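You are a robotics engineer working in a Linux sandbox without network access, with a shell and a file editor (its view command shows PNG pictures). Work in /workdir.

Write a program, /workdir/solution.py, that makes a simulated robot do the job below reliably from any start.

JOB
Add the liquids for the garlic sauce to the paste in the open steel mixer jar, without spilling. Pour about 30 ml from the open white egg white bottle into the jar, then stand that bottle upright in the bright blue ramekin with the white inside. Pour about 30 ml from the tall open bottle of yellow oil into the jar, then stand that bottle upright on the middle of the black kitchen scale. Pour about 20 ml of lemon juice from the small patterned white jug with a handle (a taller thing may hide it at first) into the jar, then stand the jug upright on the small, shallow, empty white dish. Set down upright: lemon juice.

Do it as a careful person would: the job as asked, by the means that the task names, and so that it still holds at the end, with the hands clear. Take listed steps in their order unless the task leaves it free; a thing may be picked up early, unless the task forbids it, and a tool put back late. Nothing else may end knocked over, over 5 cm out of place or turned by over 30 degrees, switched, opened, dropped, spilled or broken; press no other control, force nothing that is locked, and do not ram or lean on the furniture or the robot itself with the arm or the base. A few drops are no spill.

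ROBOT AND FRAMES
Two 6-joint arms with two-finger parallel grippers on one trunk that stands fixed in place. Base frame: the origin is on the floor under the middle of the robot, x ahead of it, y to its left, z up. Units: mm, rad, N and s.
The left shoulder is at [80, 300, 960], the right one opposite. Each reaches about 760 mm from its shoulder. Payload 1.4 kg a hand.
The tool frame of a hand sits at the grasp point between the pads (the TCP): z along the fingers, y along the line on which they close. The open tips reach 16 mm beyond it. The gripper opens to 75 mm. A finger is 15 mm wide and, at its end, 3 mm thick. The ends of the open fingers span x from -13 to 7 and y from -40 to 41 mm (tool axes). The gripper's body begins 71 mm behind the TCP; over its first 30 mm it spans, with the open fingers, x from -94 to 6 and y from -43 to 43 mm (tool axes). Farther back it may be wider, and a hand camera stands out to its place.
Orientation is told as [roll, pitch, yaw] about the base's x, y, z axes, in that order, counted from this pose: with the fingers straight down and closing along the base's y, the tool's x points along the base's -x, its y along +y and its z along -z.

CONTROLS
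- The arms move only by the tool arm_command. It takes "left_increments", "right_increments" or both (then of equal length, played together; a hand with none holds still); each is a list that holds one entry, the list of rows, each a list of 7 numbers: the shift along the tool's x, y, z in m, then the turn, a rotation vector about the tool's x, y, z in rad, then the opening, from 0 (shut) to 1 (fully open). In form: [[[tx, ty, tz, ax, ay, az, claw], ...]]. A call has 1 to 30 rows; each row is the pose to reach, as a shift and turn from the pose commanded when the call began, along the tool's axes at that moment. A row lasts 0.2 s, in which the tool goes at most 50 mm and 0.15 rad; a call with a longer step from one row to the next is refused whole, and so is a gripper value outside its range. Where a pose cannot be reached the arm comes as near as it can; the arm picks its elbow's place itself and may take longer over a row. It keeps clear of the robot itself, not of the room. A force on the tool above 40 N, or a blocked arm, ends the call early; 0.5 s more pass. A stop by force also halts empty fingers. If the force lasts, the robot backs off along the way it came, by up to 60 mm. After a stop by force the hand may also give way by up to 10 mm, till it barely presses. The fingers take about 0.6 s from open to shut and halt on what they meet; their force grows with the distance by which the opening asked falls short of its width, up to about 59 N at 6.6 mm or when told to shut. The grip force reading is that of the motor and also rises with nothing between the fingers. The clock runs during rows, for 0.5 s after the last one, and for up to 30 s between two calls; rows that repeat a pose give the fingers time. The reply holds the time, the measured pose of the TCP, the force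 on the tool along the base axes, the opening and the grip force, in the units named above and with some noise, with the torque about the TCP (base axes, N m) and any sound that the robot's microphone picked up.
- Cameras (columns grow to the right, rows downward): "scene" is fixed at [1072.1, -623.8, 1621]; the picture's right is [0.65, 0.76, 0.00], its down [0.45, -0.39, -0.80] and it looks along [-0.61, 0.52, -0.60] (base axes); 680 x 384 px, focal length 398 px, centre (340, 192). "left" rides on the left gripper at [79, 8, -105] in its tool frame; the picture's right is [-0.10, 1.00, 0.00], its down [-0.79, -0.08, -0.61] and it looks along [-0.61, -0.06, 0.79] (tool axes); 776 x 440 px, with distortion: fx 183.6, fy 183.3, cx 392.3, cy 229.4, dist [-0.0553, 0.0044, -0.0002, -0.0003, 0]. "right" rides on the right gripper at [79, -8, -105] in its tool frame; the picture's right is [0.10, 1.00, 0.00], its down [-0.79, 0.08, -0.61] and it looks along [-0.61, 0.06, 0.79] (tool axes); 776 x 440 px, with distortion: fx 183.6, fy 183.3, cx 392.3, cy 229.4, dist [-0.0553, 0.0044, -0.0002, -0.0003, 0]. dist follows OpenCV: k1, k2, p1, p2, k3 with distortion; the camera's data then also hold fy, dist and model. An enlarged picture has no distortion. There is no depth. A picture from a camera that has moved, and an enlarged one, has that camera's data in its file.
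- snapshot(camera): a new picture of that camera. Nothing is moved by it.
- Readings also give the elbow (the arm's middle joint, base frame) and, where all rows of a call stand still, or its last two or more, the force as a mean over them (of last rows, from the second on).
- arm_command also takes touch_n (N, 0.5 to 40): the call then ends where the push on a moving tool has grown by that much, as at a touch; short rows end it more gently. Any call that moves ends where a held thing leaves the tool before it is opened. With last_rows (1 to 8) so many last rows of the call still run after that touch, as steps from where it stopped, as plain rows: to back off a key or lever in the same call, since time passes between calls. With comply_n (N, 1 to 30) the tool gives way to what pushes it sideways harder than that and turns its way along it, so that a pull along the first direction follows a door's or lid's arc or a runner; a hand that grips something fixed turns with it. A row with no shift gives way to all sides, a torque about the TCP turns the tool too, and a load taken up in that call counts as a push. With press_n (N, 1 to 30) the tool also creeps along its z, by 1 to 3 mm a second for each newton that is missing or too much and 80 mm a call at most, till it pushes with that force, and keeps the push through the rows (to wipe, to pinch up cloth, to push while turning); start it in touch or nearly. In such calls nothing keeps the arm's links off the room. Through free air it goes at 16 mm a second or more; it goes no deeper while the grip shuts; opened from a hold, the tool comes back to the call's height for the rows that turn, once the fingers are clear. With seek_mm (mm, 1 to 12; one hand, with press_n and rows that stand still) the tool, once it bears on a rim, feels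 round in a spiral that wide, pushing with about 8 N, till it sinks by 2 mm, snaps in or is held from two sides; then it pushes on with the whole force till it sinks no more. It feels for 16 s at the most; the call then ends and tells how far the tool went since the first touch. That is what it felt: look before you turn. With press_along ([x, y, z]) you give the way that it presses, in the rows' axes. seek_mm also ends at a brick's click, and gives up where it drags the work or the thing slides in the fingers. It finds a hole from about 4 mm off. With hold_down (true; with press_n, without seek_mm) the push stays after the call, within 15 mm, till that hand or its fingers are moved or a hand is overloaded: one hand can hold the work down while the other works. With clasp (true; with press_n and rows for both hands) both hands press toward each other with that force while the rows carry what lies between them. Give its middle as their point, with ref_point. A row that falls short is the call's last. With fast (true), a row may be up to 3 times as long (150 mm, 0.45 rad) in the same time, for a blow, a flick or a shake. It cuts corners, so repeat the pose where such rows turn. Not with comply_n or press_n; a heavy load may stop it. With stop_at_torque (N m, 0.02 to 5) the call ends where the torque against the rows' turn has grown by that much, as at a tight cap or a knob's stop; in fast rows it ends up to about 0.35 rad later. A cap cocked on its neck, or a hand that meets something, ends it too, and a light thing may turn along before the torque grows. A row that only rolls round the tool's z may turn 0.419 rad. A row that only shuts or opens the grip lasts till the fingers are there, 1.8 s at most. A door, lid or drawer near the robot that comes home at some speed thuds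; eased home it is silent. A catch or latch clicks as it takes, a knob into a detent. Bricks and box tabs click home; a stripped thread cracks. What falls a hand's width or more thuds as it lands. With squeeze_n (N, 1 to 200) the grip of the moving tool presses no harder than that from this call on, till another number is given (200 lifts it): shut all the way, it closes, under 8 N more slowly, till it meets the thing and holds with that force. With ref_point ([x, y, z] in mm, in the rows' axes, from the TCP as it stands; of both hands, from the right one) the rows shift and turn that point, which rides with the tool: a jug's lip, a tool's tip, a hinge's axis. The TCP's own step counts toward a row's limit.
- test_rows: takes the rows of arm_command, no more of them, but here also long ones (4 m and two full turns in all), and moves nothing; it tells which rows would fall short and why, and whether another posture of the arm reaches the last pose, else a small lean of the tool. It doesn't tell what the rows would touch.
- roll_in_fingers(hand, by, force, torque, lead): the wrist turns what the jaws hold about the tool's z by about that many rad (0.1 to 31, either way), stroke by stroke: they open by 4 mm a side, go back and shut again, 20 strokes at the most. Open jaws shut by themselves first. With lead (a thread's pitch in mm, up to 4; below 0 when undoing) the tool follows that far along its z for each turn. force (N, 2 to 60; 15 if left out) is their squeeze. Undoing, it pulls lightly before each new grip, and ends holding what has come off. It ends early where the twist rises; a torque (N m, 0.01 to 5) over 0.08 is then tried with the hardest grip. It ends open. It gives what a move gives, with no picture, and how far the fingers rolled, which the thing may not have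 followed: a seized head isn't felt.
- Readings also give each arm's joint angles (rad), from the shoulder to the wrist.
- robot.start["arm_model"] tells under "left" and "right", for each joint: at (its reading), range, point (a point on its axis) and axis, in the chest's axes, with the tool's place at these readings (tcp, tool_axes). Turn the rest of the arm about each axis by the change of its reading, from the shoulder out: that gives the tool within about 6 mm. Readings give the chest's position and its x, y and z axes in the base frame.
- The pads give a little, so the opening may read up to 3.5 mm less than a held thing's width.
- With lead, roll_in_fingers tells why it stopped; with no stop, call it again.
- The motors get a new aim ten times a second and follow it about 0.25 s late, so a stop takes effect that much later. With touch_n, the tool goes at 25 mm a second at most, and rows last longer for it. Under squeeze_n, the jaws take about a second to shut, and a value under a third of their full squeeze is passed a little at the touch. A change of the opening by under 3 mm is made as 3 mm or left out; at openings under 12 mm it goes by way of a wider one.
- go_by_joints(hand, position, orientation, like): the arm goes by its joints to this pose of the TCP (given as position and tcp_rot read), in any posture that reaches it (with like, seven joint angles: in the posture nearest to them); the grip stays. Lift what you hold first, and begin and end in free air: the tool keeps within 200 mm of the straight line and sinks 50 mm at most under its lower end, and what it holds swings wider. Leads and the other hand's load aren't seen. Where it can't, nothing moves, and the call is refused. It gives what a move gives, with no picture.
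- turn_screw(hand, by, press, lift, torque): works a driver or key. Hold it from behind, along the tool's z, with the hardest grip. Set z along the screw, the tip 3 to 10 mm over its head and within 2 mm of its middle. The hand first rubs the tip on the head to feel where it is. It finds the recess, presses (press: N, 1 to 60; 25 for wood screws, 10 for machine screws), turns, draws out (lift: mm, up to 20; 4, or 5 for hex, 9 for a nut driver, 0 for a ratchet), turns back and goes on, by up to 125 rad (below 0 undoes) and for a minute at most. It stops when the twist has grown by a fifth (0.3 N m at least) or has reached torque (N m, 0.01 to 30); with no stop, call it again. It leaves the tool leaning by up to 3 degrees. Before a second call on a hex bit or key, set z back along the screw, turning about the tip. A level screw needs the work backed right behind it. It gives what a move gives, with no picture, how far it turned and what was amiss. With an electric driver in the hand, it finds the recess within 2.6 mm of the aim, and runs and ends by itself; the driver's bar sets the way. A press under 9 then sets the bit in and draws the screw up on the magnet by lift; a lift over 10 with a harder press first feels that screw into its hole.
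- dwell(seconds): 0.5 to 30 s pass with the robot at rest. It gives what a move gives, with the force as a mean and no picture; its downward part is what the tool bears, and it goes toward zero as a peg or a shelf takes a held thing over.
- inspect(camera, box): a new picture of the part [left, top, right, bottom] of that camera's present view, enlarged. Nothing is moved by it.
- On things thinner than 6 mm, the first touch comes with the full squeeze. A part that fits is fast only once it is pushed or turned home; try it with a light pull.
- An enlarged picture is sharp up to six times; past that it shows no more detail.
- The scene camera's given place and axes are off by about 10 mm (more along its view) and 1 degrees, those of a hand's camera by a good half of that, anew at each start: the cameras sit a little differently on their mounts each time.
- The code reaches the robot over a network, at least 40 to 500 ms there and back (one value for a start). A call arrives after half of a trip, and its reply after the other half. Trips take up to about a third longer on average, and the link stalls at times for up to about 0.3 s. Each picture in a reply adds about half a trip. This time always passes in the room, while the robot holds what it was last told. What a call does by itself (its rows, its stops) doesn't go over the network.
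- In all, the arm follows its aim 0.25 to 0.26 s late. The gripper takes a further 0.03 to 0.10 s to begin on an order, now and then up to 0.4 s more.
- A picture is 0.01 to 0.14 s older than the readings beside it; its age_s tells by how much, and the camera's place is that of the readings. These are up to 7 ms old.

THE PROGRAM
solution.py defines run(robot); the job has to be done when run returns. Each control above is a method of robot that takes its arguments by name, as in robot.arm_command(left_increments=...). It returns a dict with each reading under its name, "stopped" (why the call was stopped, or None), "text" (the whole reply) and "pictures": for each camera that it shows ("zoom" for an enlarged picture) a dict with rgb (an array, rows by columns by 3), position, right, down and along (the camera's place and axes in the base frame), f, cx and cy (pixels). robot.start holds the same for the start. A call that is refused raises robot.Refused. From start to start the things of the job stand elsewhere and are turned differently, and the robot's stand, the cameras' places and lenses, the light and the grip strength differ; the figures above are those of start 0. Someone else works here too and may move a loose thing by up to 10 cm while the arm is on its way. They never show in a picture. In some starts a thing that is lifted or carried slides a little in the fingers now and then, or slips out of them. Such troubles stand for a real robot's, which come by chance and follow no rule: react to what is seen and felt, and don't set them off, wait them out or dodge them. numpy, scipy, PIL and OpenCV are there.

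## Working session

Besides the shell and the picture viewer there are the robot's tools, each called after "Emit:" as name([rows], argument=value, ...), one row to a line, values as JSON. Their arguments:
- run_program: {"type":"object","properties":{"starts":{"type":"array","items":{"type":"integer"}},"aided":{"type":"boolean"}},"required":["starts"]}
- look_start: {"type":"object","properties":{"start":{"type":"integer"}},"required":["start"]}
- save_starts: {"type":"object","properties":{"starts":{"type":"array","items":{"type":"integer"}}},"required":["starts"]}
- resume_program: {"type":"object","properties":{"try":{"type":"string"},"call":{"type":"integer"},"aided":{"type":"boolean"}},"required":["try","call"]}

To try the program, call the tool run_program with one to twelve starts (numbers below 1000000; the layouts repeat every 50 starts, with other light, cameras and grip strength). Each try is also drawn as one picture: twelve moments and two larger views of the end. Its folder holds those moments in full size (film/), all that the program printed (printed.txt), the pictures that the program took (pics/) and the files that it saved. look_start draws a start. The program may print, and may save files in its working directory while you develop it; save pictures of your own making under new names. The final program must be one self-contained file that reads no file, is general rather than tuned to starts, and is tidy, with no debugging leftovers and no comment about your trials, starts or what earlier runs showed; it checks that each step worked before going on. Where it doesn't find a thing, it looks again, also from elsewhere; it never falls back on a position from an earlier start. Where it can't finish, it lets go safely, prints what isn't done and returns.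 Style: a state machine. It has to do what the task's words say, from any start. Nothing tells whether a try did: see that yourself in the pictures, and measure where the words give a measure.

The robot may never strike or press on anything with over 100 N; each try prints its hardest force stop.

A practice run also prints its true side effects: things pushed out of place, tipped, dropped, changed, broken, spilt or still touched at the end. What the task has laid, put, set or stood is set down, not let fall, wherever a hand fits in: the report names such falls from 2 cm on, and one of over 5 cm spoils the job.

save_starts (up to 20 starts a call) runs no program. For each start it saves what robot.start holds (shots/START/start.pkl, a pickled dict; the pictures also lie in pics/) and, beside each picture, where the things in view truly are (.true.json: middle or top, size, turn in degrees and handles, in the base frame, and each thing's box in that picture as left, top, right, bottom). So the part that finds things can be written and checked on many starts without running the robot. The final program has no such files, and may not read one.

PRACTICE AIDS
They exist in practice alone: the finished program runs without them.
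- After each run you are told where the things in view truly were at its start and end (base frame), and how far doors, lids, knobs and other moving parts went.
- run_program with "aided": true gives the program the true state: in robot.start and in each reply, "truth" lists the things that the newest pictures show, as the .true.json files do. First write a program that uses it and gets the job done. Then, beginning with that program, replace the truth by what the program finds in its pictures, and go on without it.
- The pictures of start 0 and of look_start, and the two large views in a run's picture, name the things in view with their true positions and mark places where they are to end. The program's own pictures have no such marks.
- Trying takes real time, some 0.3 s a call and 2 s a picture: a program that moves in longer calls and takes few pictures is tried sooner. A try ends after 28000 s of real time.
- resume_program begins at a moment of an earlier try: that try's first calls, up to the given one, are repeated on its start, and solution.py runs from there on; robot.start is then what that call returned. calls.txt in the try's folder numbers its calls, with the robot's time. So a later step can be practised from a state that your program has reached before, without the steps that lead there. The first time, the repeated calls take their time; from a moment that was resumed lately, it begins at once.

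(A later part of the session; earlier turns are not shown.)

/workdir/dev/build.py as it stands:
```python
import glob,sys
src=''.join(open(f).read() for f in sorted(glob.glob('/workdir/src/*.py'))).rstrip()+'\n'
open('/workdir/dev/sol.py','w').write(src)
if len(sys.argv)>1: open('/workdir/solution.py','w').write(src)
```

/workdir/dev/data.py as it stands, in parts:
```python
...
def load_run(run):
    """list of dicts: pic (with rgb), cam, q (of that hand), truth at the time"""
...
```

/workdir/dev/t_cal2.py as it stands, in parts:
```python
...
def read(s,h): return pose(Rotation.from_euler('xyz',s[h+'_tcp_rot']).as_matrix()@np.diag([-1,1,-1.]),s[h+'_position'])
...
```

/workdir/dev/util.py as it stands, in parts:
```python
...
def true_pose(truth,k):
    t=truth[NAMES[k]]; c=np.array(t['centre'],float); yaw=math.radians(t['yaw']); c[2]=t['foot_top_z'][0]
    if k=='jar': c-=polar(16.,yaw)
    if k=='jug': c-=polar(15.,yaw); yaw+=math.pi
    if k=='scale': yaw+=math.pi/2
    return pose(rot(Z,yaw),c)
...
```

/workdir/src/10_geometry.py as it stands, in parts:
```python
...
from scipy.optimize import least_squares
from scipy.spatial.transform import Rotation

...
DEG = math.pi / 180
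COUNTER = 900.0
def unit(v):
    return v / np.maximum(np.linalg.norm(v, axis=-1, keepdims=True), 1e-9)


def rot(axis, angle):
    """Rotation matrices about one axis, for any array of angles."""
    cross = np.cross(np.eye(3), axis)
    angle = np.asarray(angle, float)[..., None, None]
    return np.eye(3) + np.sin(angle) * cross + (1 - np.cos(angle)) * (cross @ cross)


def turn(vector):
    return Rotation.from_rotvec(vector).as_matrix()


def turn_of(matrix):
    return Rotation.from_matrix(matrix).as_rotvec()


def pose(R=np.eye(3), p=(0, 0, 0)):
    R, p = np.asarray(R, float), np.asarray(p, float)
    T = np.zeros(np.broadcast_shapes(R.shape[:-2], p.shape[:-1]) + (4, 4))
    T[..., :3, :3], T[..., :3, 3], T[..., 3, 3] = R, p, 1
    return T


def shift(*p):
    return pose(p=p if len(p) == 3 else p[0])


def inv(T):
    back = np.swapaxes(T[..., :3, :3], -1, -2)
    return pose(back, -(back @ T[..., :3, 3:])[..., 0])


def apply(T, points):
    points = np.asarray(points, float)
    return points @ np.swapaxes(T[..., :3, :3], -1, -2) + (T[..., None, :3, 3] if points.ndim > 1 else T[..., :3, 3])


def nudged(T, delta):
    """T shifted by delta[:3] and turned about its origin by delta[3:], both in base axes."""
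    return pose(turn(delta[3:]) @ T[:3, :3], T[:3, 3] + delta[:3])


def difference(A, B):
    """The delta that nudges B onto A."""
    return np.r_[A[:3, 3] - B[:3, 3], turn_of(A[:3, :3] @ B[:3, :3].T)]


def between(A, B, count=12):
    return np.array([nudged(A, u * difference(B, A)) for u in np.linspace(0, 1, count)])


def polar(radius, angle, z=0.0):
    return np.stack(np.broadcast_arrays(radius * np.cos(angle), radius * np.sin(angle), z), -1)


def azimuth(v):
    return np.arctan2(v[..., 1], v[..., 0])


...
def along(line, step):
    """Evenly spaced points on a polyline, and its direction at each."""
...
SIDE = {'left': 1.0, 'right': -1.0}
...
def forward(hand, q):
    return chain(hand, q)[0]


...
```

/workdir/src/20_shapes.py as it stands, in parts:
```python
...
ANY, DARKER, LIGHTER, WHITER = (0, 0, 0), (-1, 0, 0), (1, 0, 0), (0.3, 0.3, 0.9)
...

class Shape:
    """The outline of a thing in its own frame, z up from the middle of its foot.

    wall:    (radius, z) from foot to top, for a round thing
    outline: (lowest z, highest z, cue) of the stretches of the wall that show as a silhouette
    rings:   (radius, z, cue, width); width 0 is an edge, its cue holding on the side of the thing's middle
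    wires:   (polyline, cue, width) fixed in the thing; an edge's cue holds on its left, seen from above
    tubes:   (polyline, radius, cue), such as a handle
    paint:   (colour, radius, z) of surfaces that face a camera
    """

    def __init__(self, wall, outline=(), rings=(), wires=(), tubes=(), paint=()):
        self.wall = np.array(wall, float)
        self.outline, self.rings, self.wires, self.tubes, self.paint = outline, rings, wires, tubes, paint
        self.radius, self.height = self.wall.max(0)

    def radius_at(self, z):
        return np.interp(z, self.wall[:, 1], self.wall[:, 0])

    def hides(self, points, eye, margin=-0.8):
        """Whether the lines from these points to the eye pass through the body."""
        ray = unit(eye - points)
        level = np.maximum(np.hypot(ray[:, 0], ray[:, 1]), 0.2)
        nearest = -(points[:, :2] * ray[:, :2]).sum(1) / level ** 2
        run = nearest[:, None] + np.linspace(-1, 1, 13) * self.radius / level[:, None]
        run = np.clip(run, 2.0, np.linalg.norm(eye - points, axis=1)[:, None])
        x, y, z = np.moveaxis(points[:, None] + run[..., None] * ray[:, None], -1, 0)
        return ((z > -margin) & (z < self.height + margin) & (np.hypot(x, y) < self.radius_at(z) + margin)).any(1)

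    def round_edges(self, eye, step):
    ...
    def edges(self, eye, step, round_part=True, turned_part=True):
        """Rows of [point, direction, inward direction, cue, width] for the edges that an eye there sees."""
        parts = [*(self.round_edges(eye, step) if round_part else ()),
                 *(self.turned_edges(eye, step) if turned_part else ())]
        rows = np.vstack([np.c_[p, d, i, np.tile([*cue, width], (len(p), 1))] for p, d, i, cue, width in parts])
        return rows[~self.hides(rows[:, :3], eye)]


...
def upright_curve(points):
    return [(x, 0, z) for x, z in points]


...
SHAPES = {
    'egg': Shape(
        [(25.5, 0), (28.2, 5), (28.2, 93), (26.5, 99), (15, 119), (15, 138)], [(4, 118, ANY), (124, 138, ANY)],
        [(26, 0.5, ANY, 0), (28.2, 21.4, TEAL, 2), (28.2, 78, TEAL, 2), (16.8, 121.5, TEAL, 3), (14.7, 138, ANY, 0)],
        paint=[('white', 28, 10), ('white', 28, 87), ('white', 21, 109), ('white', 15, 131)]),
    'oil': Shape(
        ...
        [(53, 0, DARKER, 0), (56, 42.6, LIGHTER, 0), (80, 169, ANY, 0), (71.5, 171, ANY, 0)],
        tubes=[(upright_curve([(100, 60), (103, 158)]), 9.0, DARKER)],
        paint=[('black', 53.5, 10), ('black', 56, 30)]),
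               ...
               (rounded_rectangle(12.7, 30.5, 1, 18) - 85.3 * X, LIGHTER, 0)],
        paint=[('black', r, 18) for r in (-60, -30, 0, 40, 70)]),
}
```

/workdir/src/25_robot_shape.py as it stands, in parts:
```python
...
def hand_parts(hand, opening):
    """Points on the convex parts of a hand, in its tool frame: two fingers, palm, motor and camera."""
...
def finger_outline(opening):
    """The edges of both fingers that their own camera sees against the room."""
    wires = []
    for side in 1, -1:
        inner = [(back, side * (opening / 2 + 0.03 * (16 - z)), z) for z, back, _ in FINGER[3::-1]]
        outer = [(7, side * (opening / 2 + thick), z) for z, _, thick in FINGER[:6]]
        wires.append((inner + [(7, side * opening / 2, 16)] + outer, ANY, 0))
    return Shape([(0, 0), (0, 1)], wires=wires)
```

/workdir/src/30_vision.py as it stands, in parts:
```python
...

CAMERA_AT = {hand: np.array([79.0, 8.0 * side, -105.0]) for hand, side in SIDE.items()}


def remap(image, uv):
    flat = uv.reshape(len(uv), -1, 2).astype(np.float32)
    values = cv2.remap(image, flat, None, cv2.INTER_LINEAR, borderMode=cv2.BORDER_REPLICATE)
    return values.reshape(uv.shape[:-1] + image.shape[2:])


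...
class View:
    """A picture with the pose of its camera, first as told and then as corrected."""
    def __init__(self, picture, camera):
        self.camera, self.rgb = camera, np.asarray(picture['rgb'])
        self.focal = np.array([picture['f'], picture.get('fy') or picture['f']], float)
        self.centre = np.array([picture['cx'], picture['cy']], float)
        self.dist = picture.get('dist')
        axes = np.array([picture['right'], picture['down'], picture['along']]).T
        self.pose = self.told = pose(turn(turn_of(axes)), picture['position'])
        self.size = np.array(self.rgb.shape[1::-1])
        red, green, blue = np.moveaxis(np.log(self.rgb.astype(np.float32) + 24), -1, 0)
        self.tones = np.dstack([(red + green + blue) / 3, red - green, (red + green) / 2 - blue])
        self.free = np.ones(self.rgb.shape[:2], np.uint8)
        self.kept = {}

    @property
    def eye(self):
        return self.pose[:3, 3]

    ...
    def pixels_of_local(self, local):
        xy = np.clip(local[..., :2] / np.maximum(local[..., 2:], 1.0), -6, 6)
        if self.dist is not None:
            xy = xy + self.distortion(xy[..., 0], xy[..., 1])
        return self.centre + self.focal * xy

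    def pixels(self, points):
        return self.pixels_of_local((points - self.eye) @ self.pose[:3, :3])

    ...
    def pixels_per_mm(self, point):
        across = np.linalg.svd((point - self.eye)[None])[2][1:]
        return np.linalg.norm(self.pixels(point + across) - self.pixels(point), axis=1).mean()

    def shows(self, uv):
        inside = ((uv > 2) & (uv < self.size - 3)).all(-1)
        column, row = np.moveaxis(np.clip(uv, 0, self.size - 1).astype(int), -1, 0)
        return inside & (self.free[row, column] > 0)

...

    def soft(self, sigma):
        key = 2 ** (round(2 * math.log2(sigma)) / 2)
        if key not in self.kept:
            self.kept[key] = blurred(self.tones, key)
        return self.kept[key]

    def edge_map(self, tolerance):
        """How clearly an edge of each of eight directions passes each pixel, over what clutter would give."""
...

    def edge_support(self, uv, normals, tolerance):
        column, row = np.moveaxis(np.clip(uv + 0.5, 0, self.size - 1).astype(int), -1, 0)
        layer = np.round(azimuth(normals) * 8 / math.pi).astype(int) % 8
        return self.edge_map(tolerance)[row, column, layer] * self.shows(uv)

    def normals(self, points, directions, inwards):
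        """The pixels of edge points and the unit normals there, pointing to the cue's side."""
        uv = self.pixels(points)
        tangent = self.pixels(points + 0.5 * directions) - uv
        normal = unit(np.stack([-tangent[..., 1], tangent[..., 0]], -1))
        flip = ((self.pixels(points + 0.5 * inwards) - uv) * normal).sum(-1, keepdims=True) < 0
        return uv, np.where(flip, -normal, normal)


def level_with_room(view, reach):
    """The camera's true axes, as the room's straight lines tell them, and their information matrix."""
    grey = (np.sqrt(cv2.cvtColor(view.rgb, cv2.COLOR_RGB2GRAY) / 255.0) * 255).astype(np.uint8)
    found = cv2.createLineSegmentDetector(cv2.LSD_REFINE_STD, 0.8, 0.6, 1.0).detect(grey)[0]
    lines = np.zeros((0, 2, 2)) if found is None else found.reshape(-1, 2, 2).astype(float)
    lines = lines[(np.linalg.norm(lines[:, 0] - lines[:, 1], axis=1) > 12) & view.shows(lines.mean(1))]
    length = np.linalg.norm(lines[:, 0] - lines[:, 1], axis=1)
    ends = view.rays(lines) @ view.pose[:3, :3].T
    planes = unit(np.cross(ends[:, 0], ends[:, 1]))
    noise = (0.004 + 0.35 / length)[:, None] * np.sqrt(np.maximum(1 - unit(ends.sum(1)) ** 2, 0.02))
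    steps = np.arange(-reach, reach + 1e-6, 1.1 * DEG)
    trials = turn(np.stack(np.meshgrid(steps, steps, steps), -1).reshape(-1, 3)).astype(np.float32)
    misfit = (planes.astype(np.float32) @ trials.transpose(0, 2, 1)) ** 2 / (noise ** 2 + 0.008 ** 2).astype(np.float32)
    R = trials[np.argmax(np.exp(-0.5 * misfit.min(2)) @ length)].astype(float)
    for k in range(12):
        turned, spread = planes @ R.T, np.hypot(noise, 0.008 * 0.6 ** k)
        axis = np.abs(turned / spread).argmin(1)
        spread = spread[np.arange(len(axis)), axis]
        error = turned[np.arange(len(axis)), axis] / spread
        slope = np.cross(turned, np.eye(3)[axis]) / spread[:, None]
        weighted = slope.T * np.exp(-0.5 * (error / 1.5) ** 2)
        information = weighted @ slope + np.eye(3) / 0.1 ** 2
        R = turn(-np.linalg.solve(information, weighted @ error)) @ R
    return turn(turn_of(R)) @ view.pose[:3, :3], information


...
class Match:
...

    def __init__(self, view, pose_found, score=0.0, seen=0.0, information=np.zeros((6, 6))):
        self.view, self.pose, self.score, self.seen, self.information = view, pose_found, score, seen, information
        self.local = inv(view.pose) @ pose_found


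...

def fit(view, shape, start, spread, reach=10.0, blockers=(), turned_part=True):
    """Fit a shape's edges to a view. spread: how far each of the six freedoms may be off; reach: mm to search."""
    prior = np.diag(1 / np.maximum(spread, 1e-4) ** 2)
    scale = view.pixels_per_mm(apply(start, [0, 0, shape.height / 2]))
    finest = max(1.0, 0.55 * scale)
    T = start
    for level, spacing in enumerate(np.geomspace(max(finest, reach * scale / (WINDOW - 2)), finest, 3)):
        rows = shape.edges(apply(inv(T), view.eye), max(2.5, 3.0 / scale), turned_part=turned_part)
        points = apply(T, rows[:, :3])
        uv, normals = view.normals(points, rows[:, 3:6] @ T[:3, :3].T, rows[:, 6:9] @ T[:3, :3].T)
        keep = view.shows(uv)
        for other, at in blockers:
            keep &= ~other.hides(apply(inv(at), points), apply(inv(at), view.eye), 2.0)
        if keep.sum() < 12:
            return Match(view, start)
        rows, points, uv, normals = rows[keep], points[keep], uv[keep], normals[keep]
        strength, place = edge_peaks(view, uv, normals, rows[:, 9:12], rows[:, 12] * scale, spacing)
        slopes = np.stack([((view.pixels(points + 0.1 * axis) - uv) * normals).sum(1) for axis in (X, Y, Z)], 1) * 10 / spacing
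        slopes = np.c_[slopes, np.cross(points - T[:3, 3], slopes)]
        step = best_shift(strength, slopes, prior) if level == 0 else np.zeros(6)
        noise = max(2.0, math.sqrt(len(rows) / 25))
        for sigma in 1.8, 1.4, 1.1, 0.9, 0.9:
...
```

```bash
cd /workdir; python3 - <<'E'
import re
p='src/20_shapes.py'; s=open(p).read()
s=s.replace('''    paint:   (colour, radius, z) of surfaces that face a camera
    """

    def __init__(self, wall, outline=(), rings=(), wires=(), tubes=(), paint=()):
        self.wall = np.array(wall, float)
        self.outline, self.rings, self.wires, self.tubes, self.paint = outline, rings, wires, tubes, paint
        self.radius, self.height = self.wall.max(0)
''','''    paint:   (colour, radius, z) of surfaces that face a camera
    body:    points on the surface, for a thing that is not round
    """

    def __init__(self, wall, outline=(), rings=(), wires=(), tubes=(), paint=(), body=None):
        self.wall = np.array(wall, float)
        self.outline, self.rings, self.wires, self.tubes, self.paint = outline, rings, wires, tubes, paint
        self.radius, self.height = self.wall.max(0)
        self.round = body is None
        if self.round:
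            body = np.vstack([circle(r, z) for r, z in [self.wall[0], *along(self.wall, 9)[0], self.wall[-1]]])
        self.parts = [body] + [(along(line, 7)[0][:, None] + radius * np.r_[np.eye(3), -np.eye(3)]).reshape(-1, 3)
                               for line, radius, _ in tubes]
''')
s=s.replace('''class Shape:
''','''def circle(radius, z, step=9.0):
    return polar(radius, np.linspace(0, 2 * math.pi, max(8, round(2 * math.pi * radius / step)), endpoint=False), z)


def block(*spans, step=14.0):
    """Points on the faces of a box."""
    grid = np.stack(np.meshgrid(*[np.linspace(a, b, 2 + int((b - a) / step)) for a, b in spans]), -1).reshape(-1, 3)
    return grid[np.any((grid == grid.min(0)) | (grid == grid.max(0)), axis=1)]


class Shape:
''')
s=s.replace("tubes=[(upright_curve([(100, 60), (103, 158)]), 9.0, DARKER)],","tubes=[(upright_curve([(100, 60), (103, 158)]), 9.0, DARKER), (upright_curve([(78, 156), (96, 156)]), 8.0, DARKER)],")
s=s.replace("paint=[('black', r, 18) for r in (-60, -30, 0, 40, 70)]),","paint=[('black', r, 18) for r in (-60, -30, 0, 40, 70)], body=block((-110, 110), (-85, 85), (17, 19))),")
open(p,'w').write(s)

p='src/25_robot_shape.py'; s=open(p).read()
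s=re.sub(r'def block.*?\n\n\n','',s,count=1,flags=re.S)
s=s.replace('''        wires.append((inner + [(7, side * opening / 2, 16)] + outer, ANY, 0))
    return Shape([(0, 0), (0, 1)], wires=wires)
''','''        wires.append((np.array(inner + [(7, side * opening / 2, 16)] + outer) - [0.5, 0, 4.5], ANY, 0))
    return Shape([(0, 0), (0, 1)], wires=wires)


def link_parts(links):
    """Points round the upper arm, the forearm and the wrist."""
    ball = unit(block((-1, 1), (-1, 1), (-1, 1), step=2))
    return [(np.linspace(a, b, count)[:, None] + radius * ball).reshape(-1, 3)
            for a, b, radius, count in zip(links, links[1:], (45, 40, 36), (9, 9, 3))]
''')
open(p,'w').write(s)

p='src/30_vision.py'; s=open(p).read()
s=s.replace('''CAMERA_AT = {hand: np.array([79.0, 8.0 * side, -105.0]) for hand, side in SIDE.items()}


def remap''','''def remap''')
s=s.replace('''        self.free = np.ones(self.rgb.shape[:2], np.uint8)
        self.kept = {}
''','''        self.kept = {}
        self.screen([])
''')
old=s[s.index('    def shows(self, uv):'):s.index('    def soft(self')]
s=s.replace(old,'''    def screen(self, bodies):
        """Note how far the view is free, given the convex bodies that stand in it."""
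        self.depth = np.full(self.rgb.shape[:2], np.inf, np.float32)
        bodies = [(points - self.eye) @ self.pose[:3, :3] for points in bodies]
        for distance, local in sorted(((np.linalg.norm(b.mean(0)), b) for b in bodies), key=lambda pair: -pair[0]):
            ahead = local[local[:, 2] > 0.3 * np.linalg.norm(local, axis=1)]
            if len(ahead) > 2:
                cv2.fillConvexPoly(self.depth, cv2.convexHull(self.pixels_of_local(ahead).astype(np.int32)), float(distance))

    def cell_of(self, uv):
        column, row = np.moveaxis(np.clip(uv + 0.5, 0, self.size - 1).astype(int), -1, 0)
        return row, column

    def shows(self, points, uv=None):
        uv = self.pixels(points) if uv is None else uv
        inside = ((uv > 2) & (uv < self.size - 3)).all(-1)
        return inside & (self.depth[self.cell_of(uv)] > np.linalg.norm(points - self.eye, axis=-1))

''')
old=s[s.index('    def edge_support('):s.index('    def normals(')]
s=s.replace(old,'''    def edge_support(self, points, normals, tolerance):
        uv, layer = self.pixels(points), np.round(azimuth(normals) * 8 / math.pi).astype(int) % 8
        return self.edge_map(tolerance)[(*self.cell_of(uv), layer)] * self.shows(points, uv)

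''')
s=s.replace("& view.shows(lines.mean(1))]","& np.isinf(view.depth[view.cell_of(lines.mean(1))])]")
s=s.replace("def fit(view, shape, start, spread, reach=10.0, blockers=(), turned_part=True):","def fit(view, shape, start, spread, reach=10.0, turned_part=True):")
s=s.replace("    scale = view.pixels_per_mm(apply(start, [0, 0, shape.height / 2]))\n","    scale = max(0.1, view.pixels_per_mm(apply(start, [0, 0, shape.height / 2])))\n")
s=s.replace('''        keep = view.shows(uv)
        for other, at in blockers:
            keep &= ~other.hides(apply(inv(at), points), apply(inv(at), view.eye), 2.0)
''','''        keep = view.shows(points, uv)
''')
s=s.replace("    def __init__(self, view, pose_found, score=0.0, seen=0.0, information=np.zeros((6, 6))):\n        self.view, self.pose, self.score, self.seen, self.information = view, pose_found, score, seen, information\n        self.local = inv(view.pose) @ pose_found",
"    def __init__(self, view, found, score=0.0, seen=0.0, information=np.zeros((6, 6))):\n        self.view, self.score, self.seen, self.information = view, score, seen, information\n        self.local = inv(view.pose) @ found\n\n    @property\n    def pose(self):\n        return self.view.pose @ self.local")
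open(p,'w').write(s)

p='src/10_geometry.py'; s=open(p).read()
s=s.replace("    return np.r_[A[:3, 3] - B[:3, 3], turn_of(A[:3, :3] @ B[:3, :3].T)]","    return np.concatenate([A[..., :3, 3] - B[..., :3, 3], turn_of(A[..., :3, :3] @ np.swapaxes(B[..., :3, :3], -1, -2))], -1)")
s=s.replace("    return pose(turn(delta[3:]) @ T[:3, :3], T[:3, 3] + delta[:3])","    return pose(turn(delta[..., 3:]) @ T[..., :3, :3], T[..., :3, 3] + delta[..., :3])")
s=s.replace("    return np.array([nudged(A, u * difference(B, A)) for u in np.linspace(0, 1, count)])","    return nudged(A, np.linspace(0, 1, count)[:, None] * difference(B, A))")
s=s.replace("from scipy.spatial.transform","from scipy.spatial import cKDTree\nfrom scipy.spatial.transform")
open(p,'w').write(s)
E
cat > src/35_search.py <<'E'
# ---------------------------------------------------------------- searching the counter

# Tones against the counter's own: their mean and spread.
COLOURS = {'white': ((-0.15, 0, 0), (0.45, 0.07, 0.12)), 'black': ((-1.25, 0.02, 0), (0.45, 0.08, 0.13)),
           'yellow': ((-0.5, 0.09, 0.42), (0.4, 0.09, 0.2)), 'blue': ((-0.95, -0.17, -0.42), (0.4, 0.13, 0.17))}
CELL = 6.0
WORKTOP = np.stack(np.meshgrid(np.arange(270, 840, CELL), np.arange(-560, 560, CELL), [COUNTER], indexing='ij'), -1)[:, :, 0]
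# How far a shape may be moved to fit a view: shifts in mm, turns in rad.
ROUGHLY = np.array([9, 9, 6, 0.4 * DEG, 0.4 * DEG, 0])
CLOSELY = np.array([4, 4, 2.5, 0.3 * DEG, 0.3 * DEG, 0])
TURNING = np.array([0, 0, 0, 0, 0, 5 * DEG])


def counter_tone(view):
    if 'counter' not in view.kept:
        points = WORKTOP[::3, ::3].reshape(-1, 3)
        tones = view.soft(1.0)[view.cell_of(view.pixels(points[view.shows(points)]))]
        view.kept['counter'] = np.median(tones[tones[:, 0] >= np.median(tones[:, 0])], 0) if len(tones) else np.array([5.4, 0, 0])
    return view.kept['counter']


def colour_support(view, shape, places):
    """From -1 to 1: whether a view has the thing's colours where it would show them, standing at each of these places."""
    total = np.zeros(len(places))
    for colour, radius, z in shape.paint:
        points = places + polar(radius, azimuth(view.eye - places), z)
        uv, (mean, spread) = view.pixels(points), COLOURS[colour]
        misfit = ((view.soft(1.4)[view.cell_of(uv)] - counter_tone(view) - mean) / spread) ** 2
        total += (2 * np.exp(-0.25 * misfit.sum(1)) - 1) * view.shows(points, uv)
    return total / len(shape.paint)


def prospect(view, shape, places):
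    """How much a view speaks for the thing standing at each of these places."""
    score = 0.25 * colour_support(view, shape, places)
    tiles = np.floor(places[:, :2] / 130) @ [100, 1]
    in_sight = view.shows(places + Z * shape.height / 4) | view.shows(places + Z * shape.height)
    for tile in np.unique(tiles[in_sight]) if shape.round else ():
        inside = (tiles == tile) & in_sight
        middle = places[inside].mean(0)
        rows = shape.edges(view.eye - middle, (shape.radius + shape.height / 3) / 6, turned_part=False)
        normals = view.normals(middle + rows[:, :3], rows[:, 3:6], rows[:, 6:9])[1]
        tolerance = np.clip(3.0 * view.pixels_per_mm(middle), 1.2, 6.0)
        score[inside] += view.edge_support(places[inside, None] + rows[:, :3], normals, tolerance).mean(1)
    return score


def turn_support(view, shape, T, angles):
    """How well a view agrees with the thing's handle, spout or corners at each of these turns."""
    scale = view.pixels_per_mm(T[:3, 3])
    scores = []
    for turned in T @ pose(rot(Z, angles)):
        rows = shape.edges(apply(inv(turned), view.eye), 4.0, round_part=False)
        points, R = apply(turned, rows[:, :3]), turned[:3, :3]
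        normals = view.normals(points, rows[:, 3:6] @ R.T, rows[:, 6:9] @ R.T)[1]
        support = view.edge_support(points, normals, np.clip(2.0 * scale, 1.0, 6.0))
        scores.append((support - 0.2 * view.shows(points)).sum())
    return np.array(scores)


def likely_places(views, shape, allowed, blur, count):
    """The best places for a thing, each with the place near it that every single view likes best."""
    window = np.ones((2 * blur + 1,) * 2, np.uint8)
    maps = np.full((len(views),) + allowed.shape, -1, np.float32)
    maps[:, allowed] = [prospect(view, shape, WORKTOP[allowed]) for view in views]
    total = sum(cv2.dilate(layer, window) + 0.3 * layer for layer in maps)
    for _ in range(count):
        i, j = np.unravel_index(np.argmax(total), total.shape)
        near = np.s_[max(i - blur, 0):i + blur + 1, max(j - blur, 0):j + blur + 1]
        cells = WORKTOP[near].reshape(-1, 3)
        cost = 0.004 * np.linalg.norm(cells - WORKTOP[i, j], axis=1)
        yield WORKTOP[i, j], [cells[np.argmax(layer[near].ravel() - cost)] for layer in maps]
        total[np.linalg.norm(WORKTOP - WORKTOP[i, j], axis=2) < 30] = -np.inf


E
python3 dev/build.py; cat > dev/t_search.py <<'E'
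from util import *
import sys
cal=pickle.load(open('dev/cal2.pkl','rb'))
def views_of(s,postures=(0,2,3)):
    D_=load_run(f'runs/014_start{s}'); V=[]; idx={'left':-1,'right':-1}; corr={}
    for o in D_:
        v=View(o['pic'],o['cam']); v.zoom=o['zoom']; cam=o['cam']
        if cam!='scene':
            idx[cam]+=not o['zoom']
            if idx[cam] not in postures: continue
            T=forward(cam,o['q']); v.screen([apply(T,p) for p in hand_parts(cam,75)]); d=v.depth
        if not o['zoom']: corr[cam]=level_with_room(v,(3 if cam=='scene' else 11)*DEG)[0]
        v.pose=pose(corr[cam],v.eye)
        if cam!='scene': v.pose=cal[s,cam][idx[cam]]['true']@shift(np.random.randn(3)*4)
        V.append(v)
    return V,D_[0]['all']
for s in map(int,sys.argv[1:]):
    V,tr=views_of(s)
    for k in SHAPES:
        t=time.time(); T=true_pose(tr,k)
        c=list(likely_places(V,SHAPES[k],np.ones(WORKTOP.shape[:2],bool),2,4))
        print(s,k,round(time.time()-t,1),[round(np.linalg.norm(p-T[:3,3])) for p,_ in c])
E
python3 dev/t_search.py 0 6 9 13 19 22
```

```text
0 egg 3.6 [2, 29, 31, 58]
0 oil 1.5 [3, 31, 31, 27]
0 jug 0.7 [366, 336, 267, 395]
0 jar 1.3 [2, 32, 30, 296]
0 ramekin 1.1 [5, 27, 27, 33]
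0 dish 1.1 [2, 183, 150, 179]
0 scale 0.2 [531, 543, 501, 555]
6 egg 3.2 [6, 31, 60, 26]
6 oil 1.4 [3, 27, 31, 29]
6 jug 0.7 [438, 248, 4, 213]
6 jar 1.3 [6, 27, 34, 27]
6 ramekin 1.0 [4, 26, 32, 37]
6 dish 1.0 [5, 484, 343, 307]
6 scale 0.2 [52, 42, 51, 22]
9 egg 3.2 [7, 216, 532, 455]
9 oil 1.4 [12, 29, 31, 309]
9 jug 0.7 [188, 231, 4, 460]
9 jar 1.4 [4, 27, 264, 260]
9 ramekin 1.1 [9, 34, 473, 32]
9 dish 1.0 [8, 372, 402, 404]
9 scale 0.2 [518, 533, 513, 488]
13 egg 3.4 [5, 28, 25, 30]
13 oil 1.5 [4, 27, 29, 33]
13 jug 0.7 [385, 411, 346, 360]
13 jar 1.3 [3, 28, 33, 27]
13 ramekin 1.0 [8, 23, 33, 27]
13 dish 1.1 [4, 335, 29, 280]
13 scale 0.2 [23, 30, 10, 58]
19 egg 3.0 [6, 499, 411, 136]
19 oil 1.3 [10, 20, 32, 276]
19 jug 0.7 [155, 265, 142, 159]
19 jar 1.5 [6, 25, 36, 27]
19 ramekin 1.1 [9, 35, 24, 41]
19 dish 1.1 [326, 369, 102, 387]
19 scale 0.2 [67, 53, 526, 48]
22 egg 3.2 [4, 415, 367, 549]
22 oil 1.5 [4, 30, 33, 28]
22 jug 0.7 [98, 63, 14, 77]
22 jar 1.4 [6, 24, 33, 27]
22 ramekin 1.0 [4, 33, 30, 27]
22 dish 1.0 [265, 16, 292, 180]
22 scale 0.2 [21, 49, 36, 63]
```

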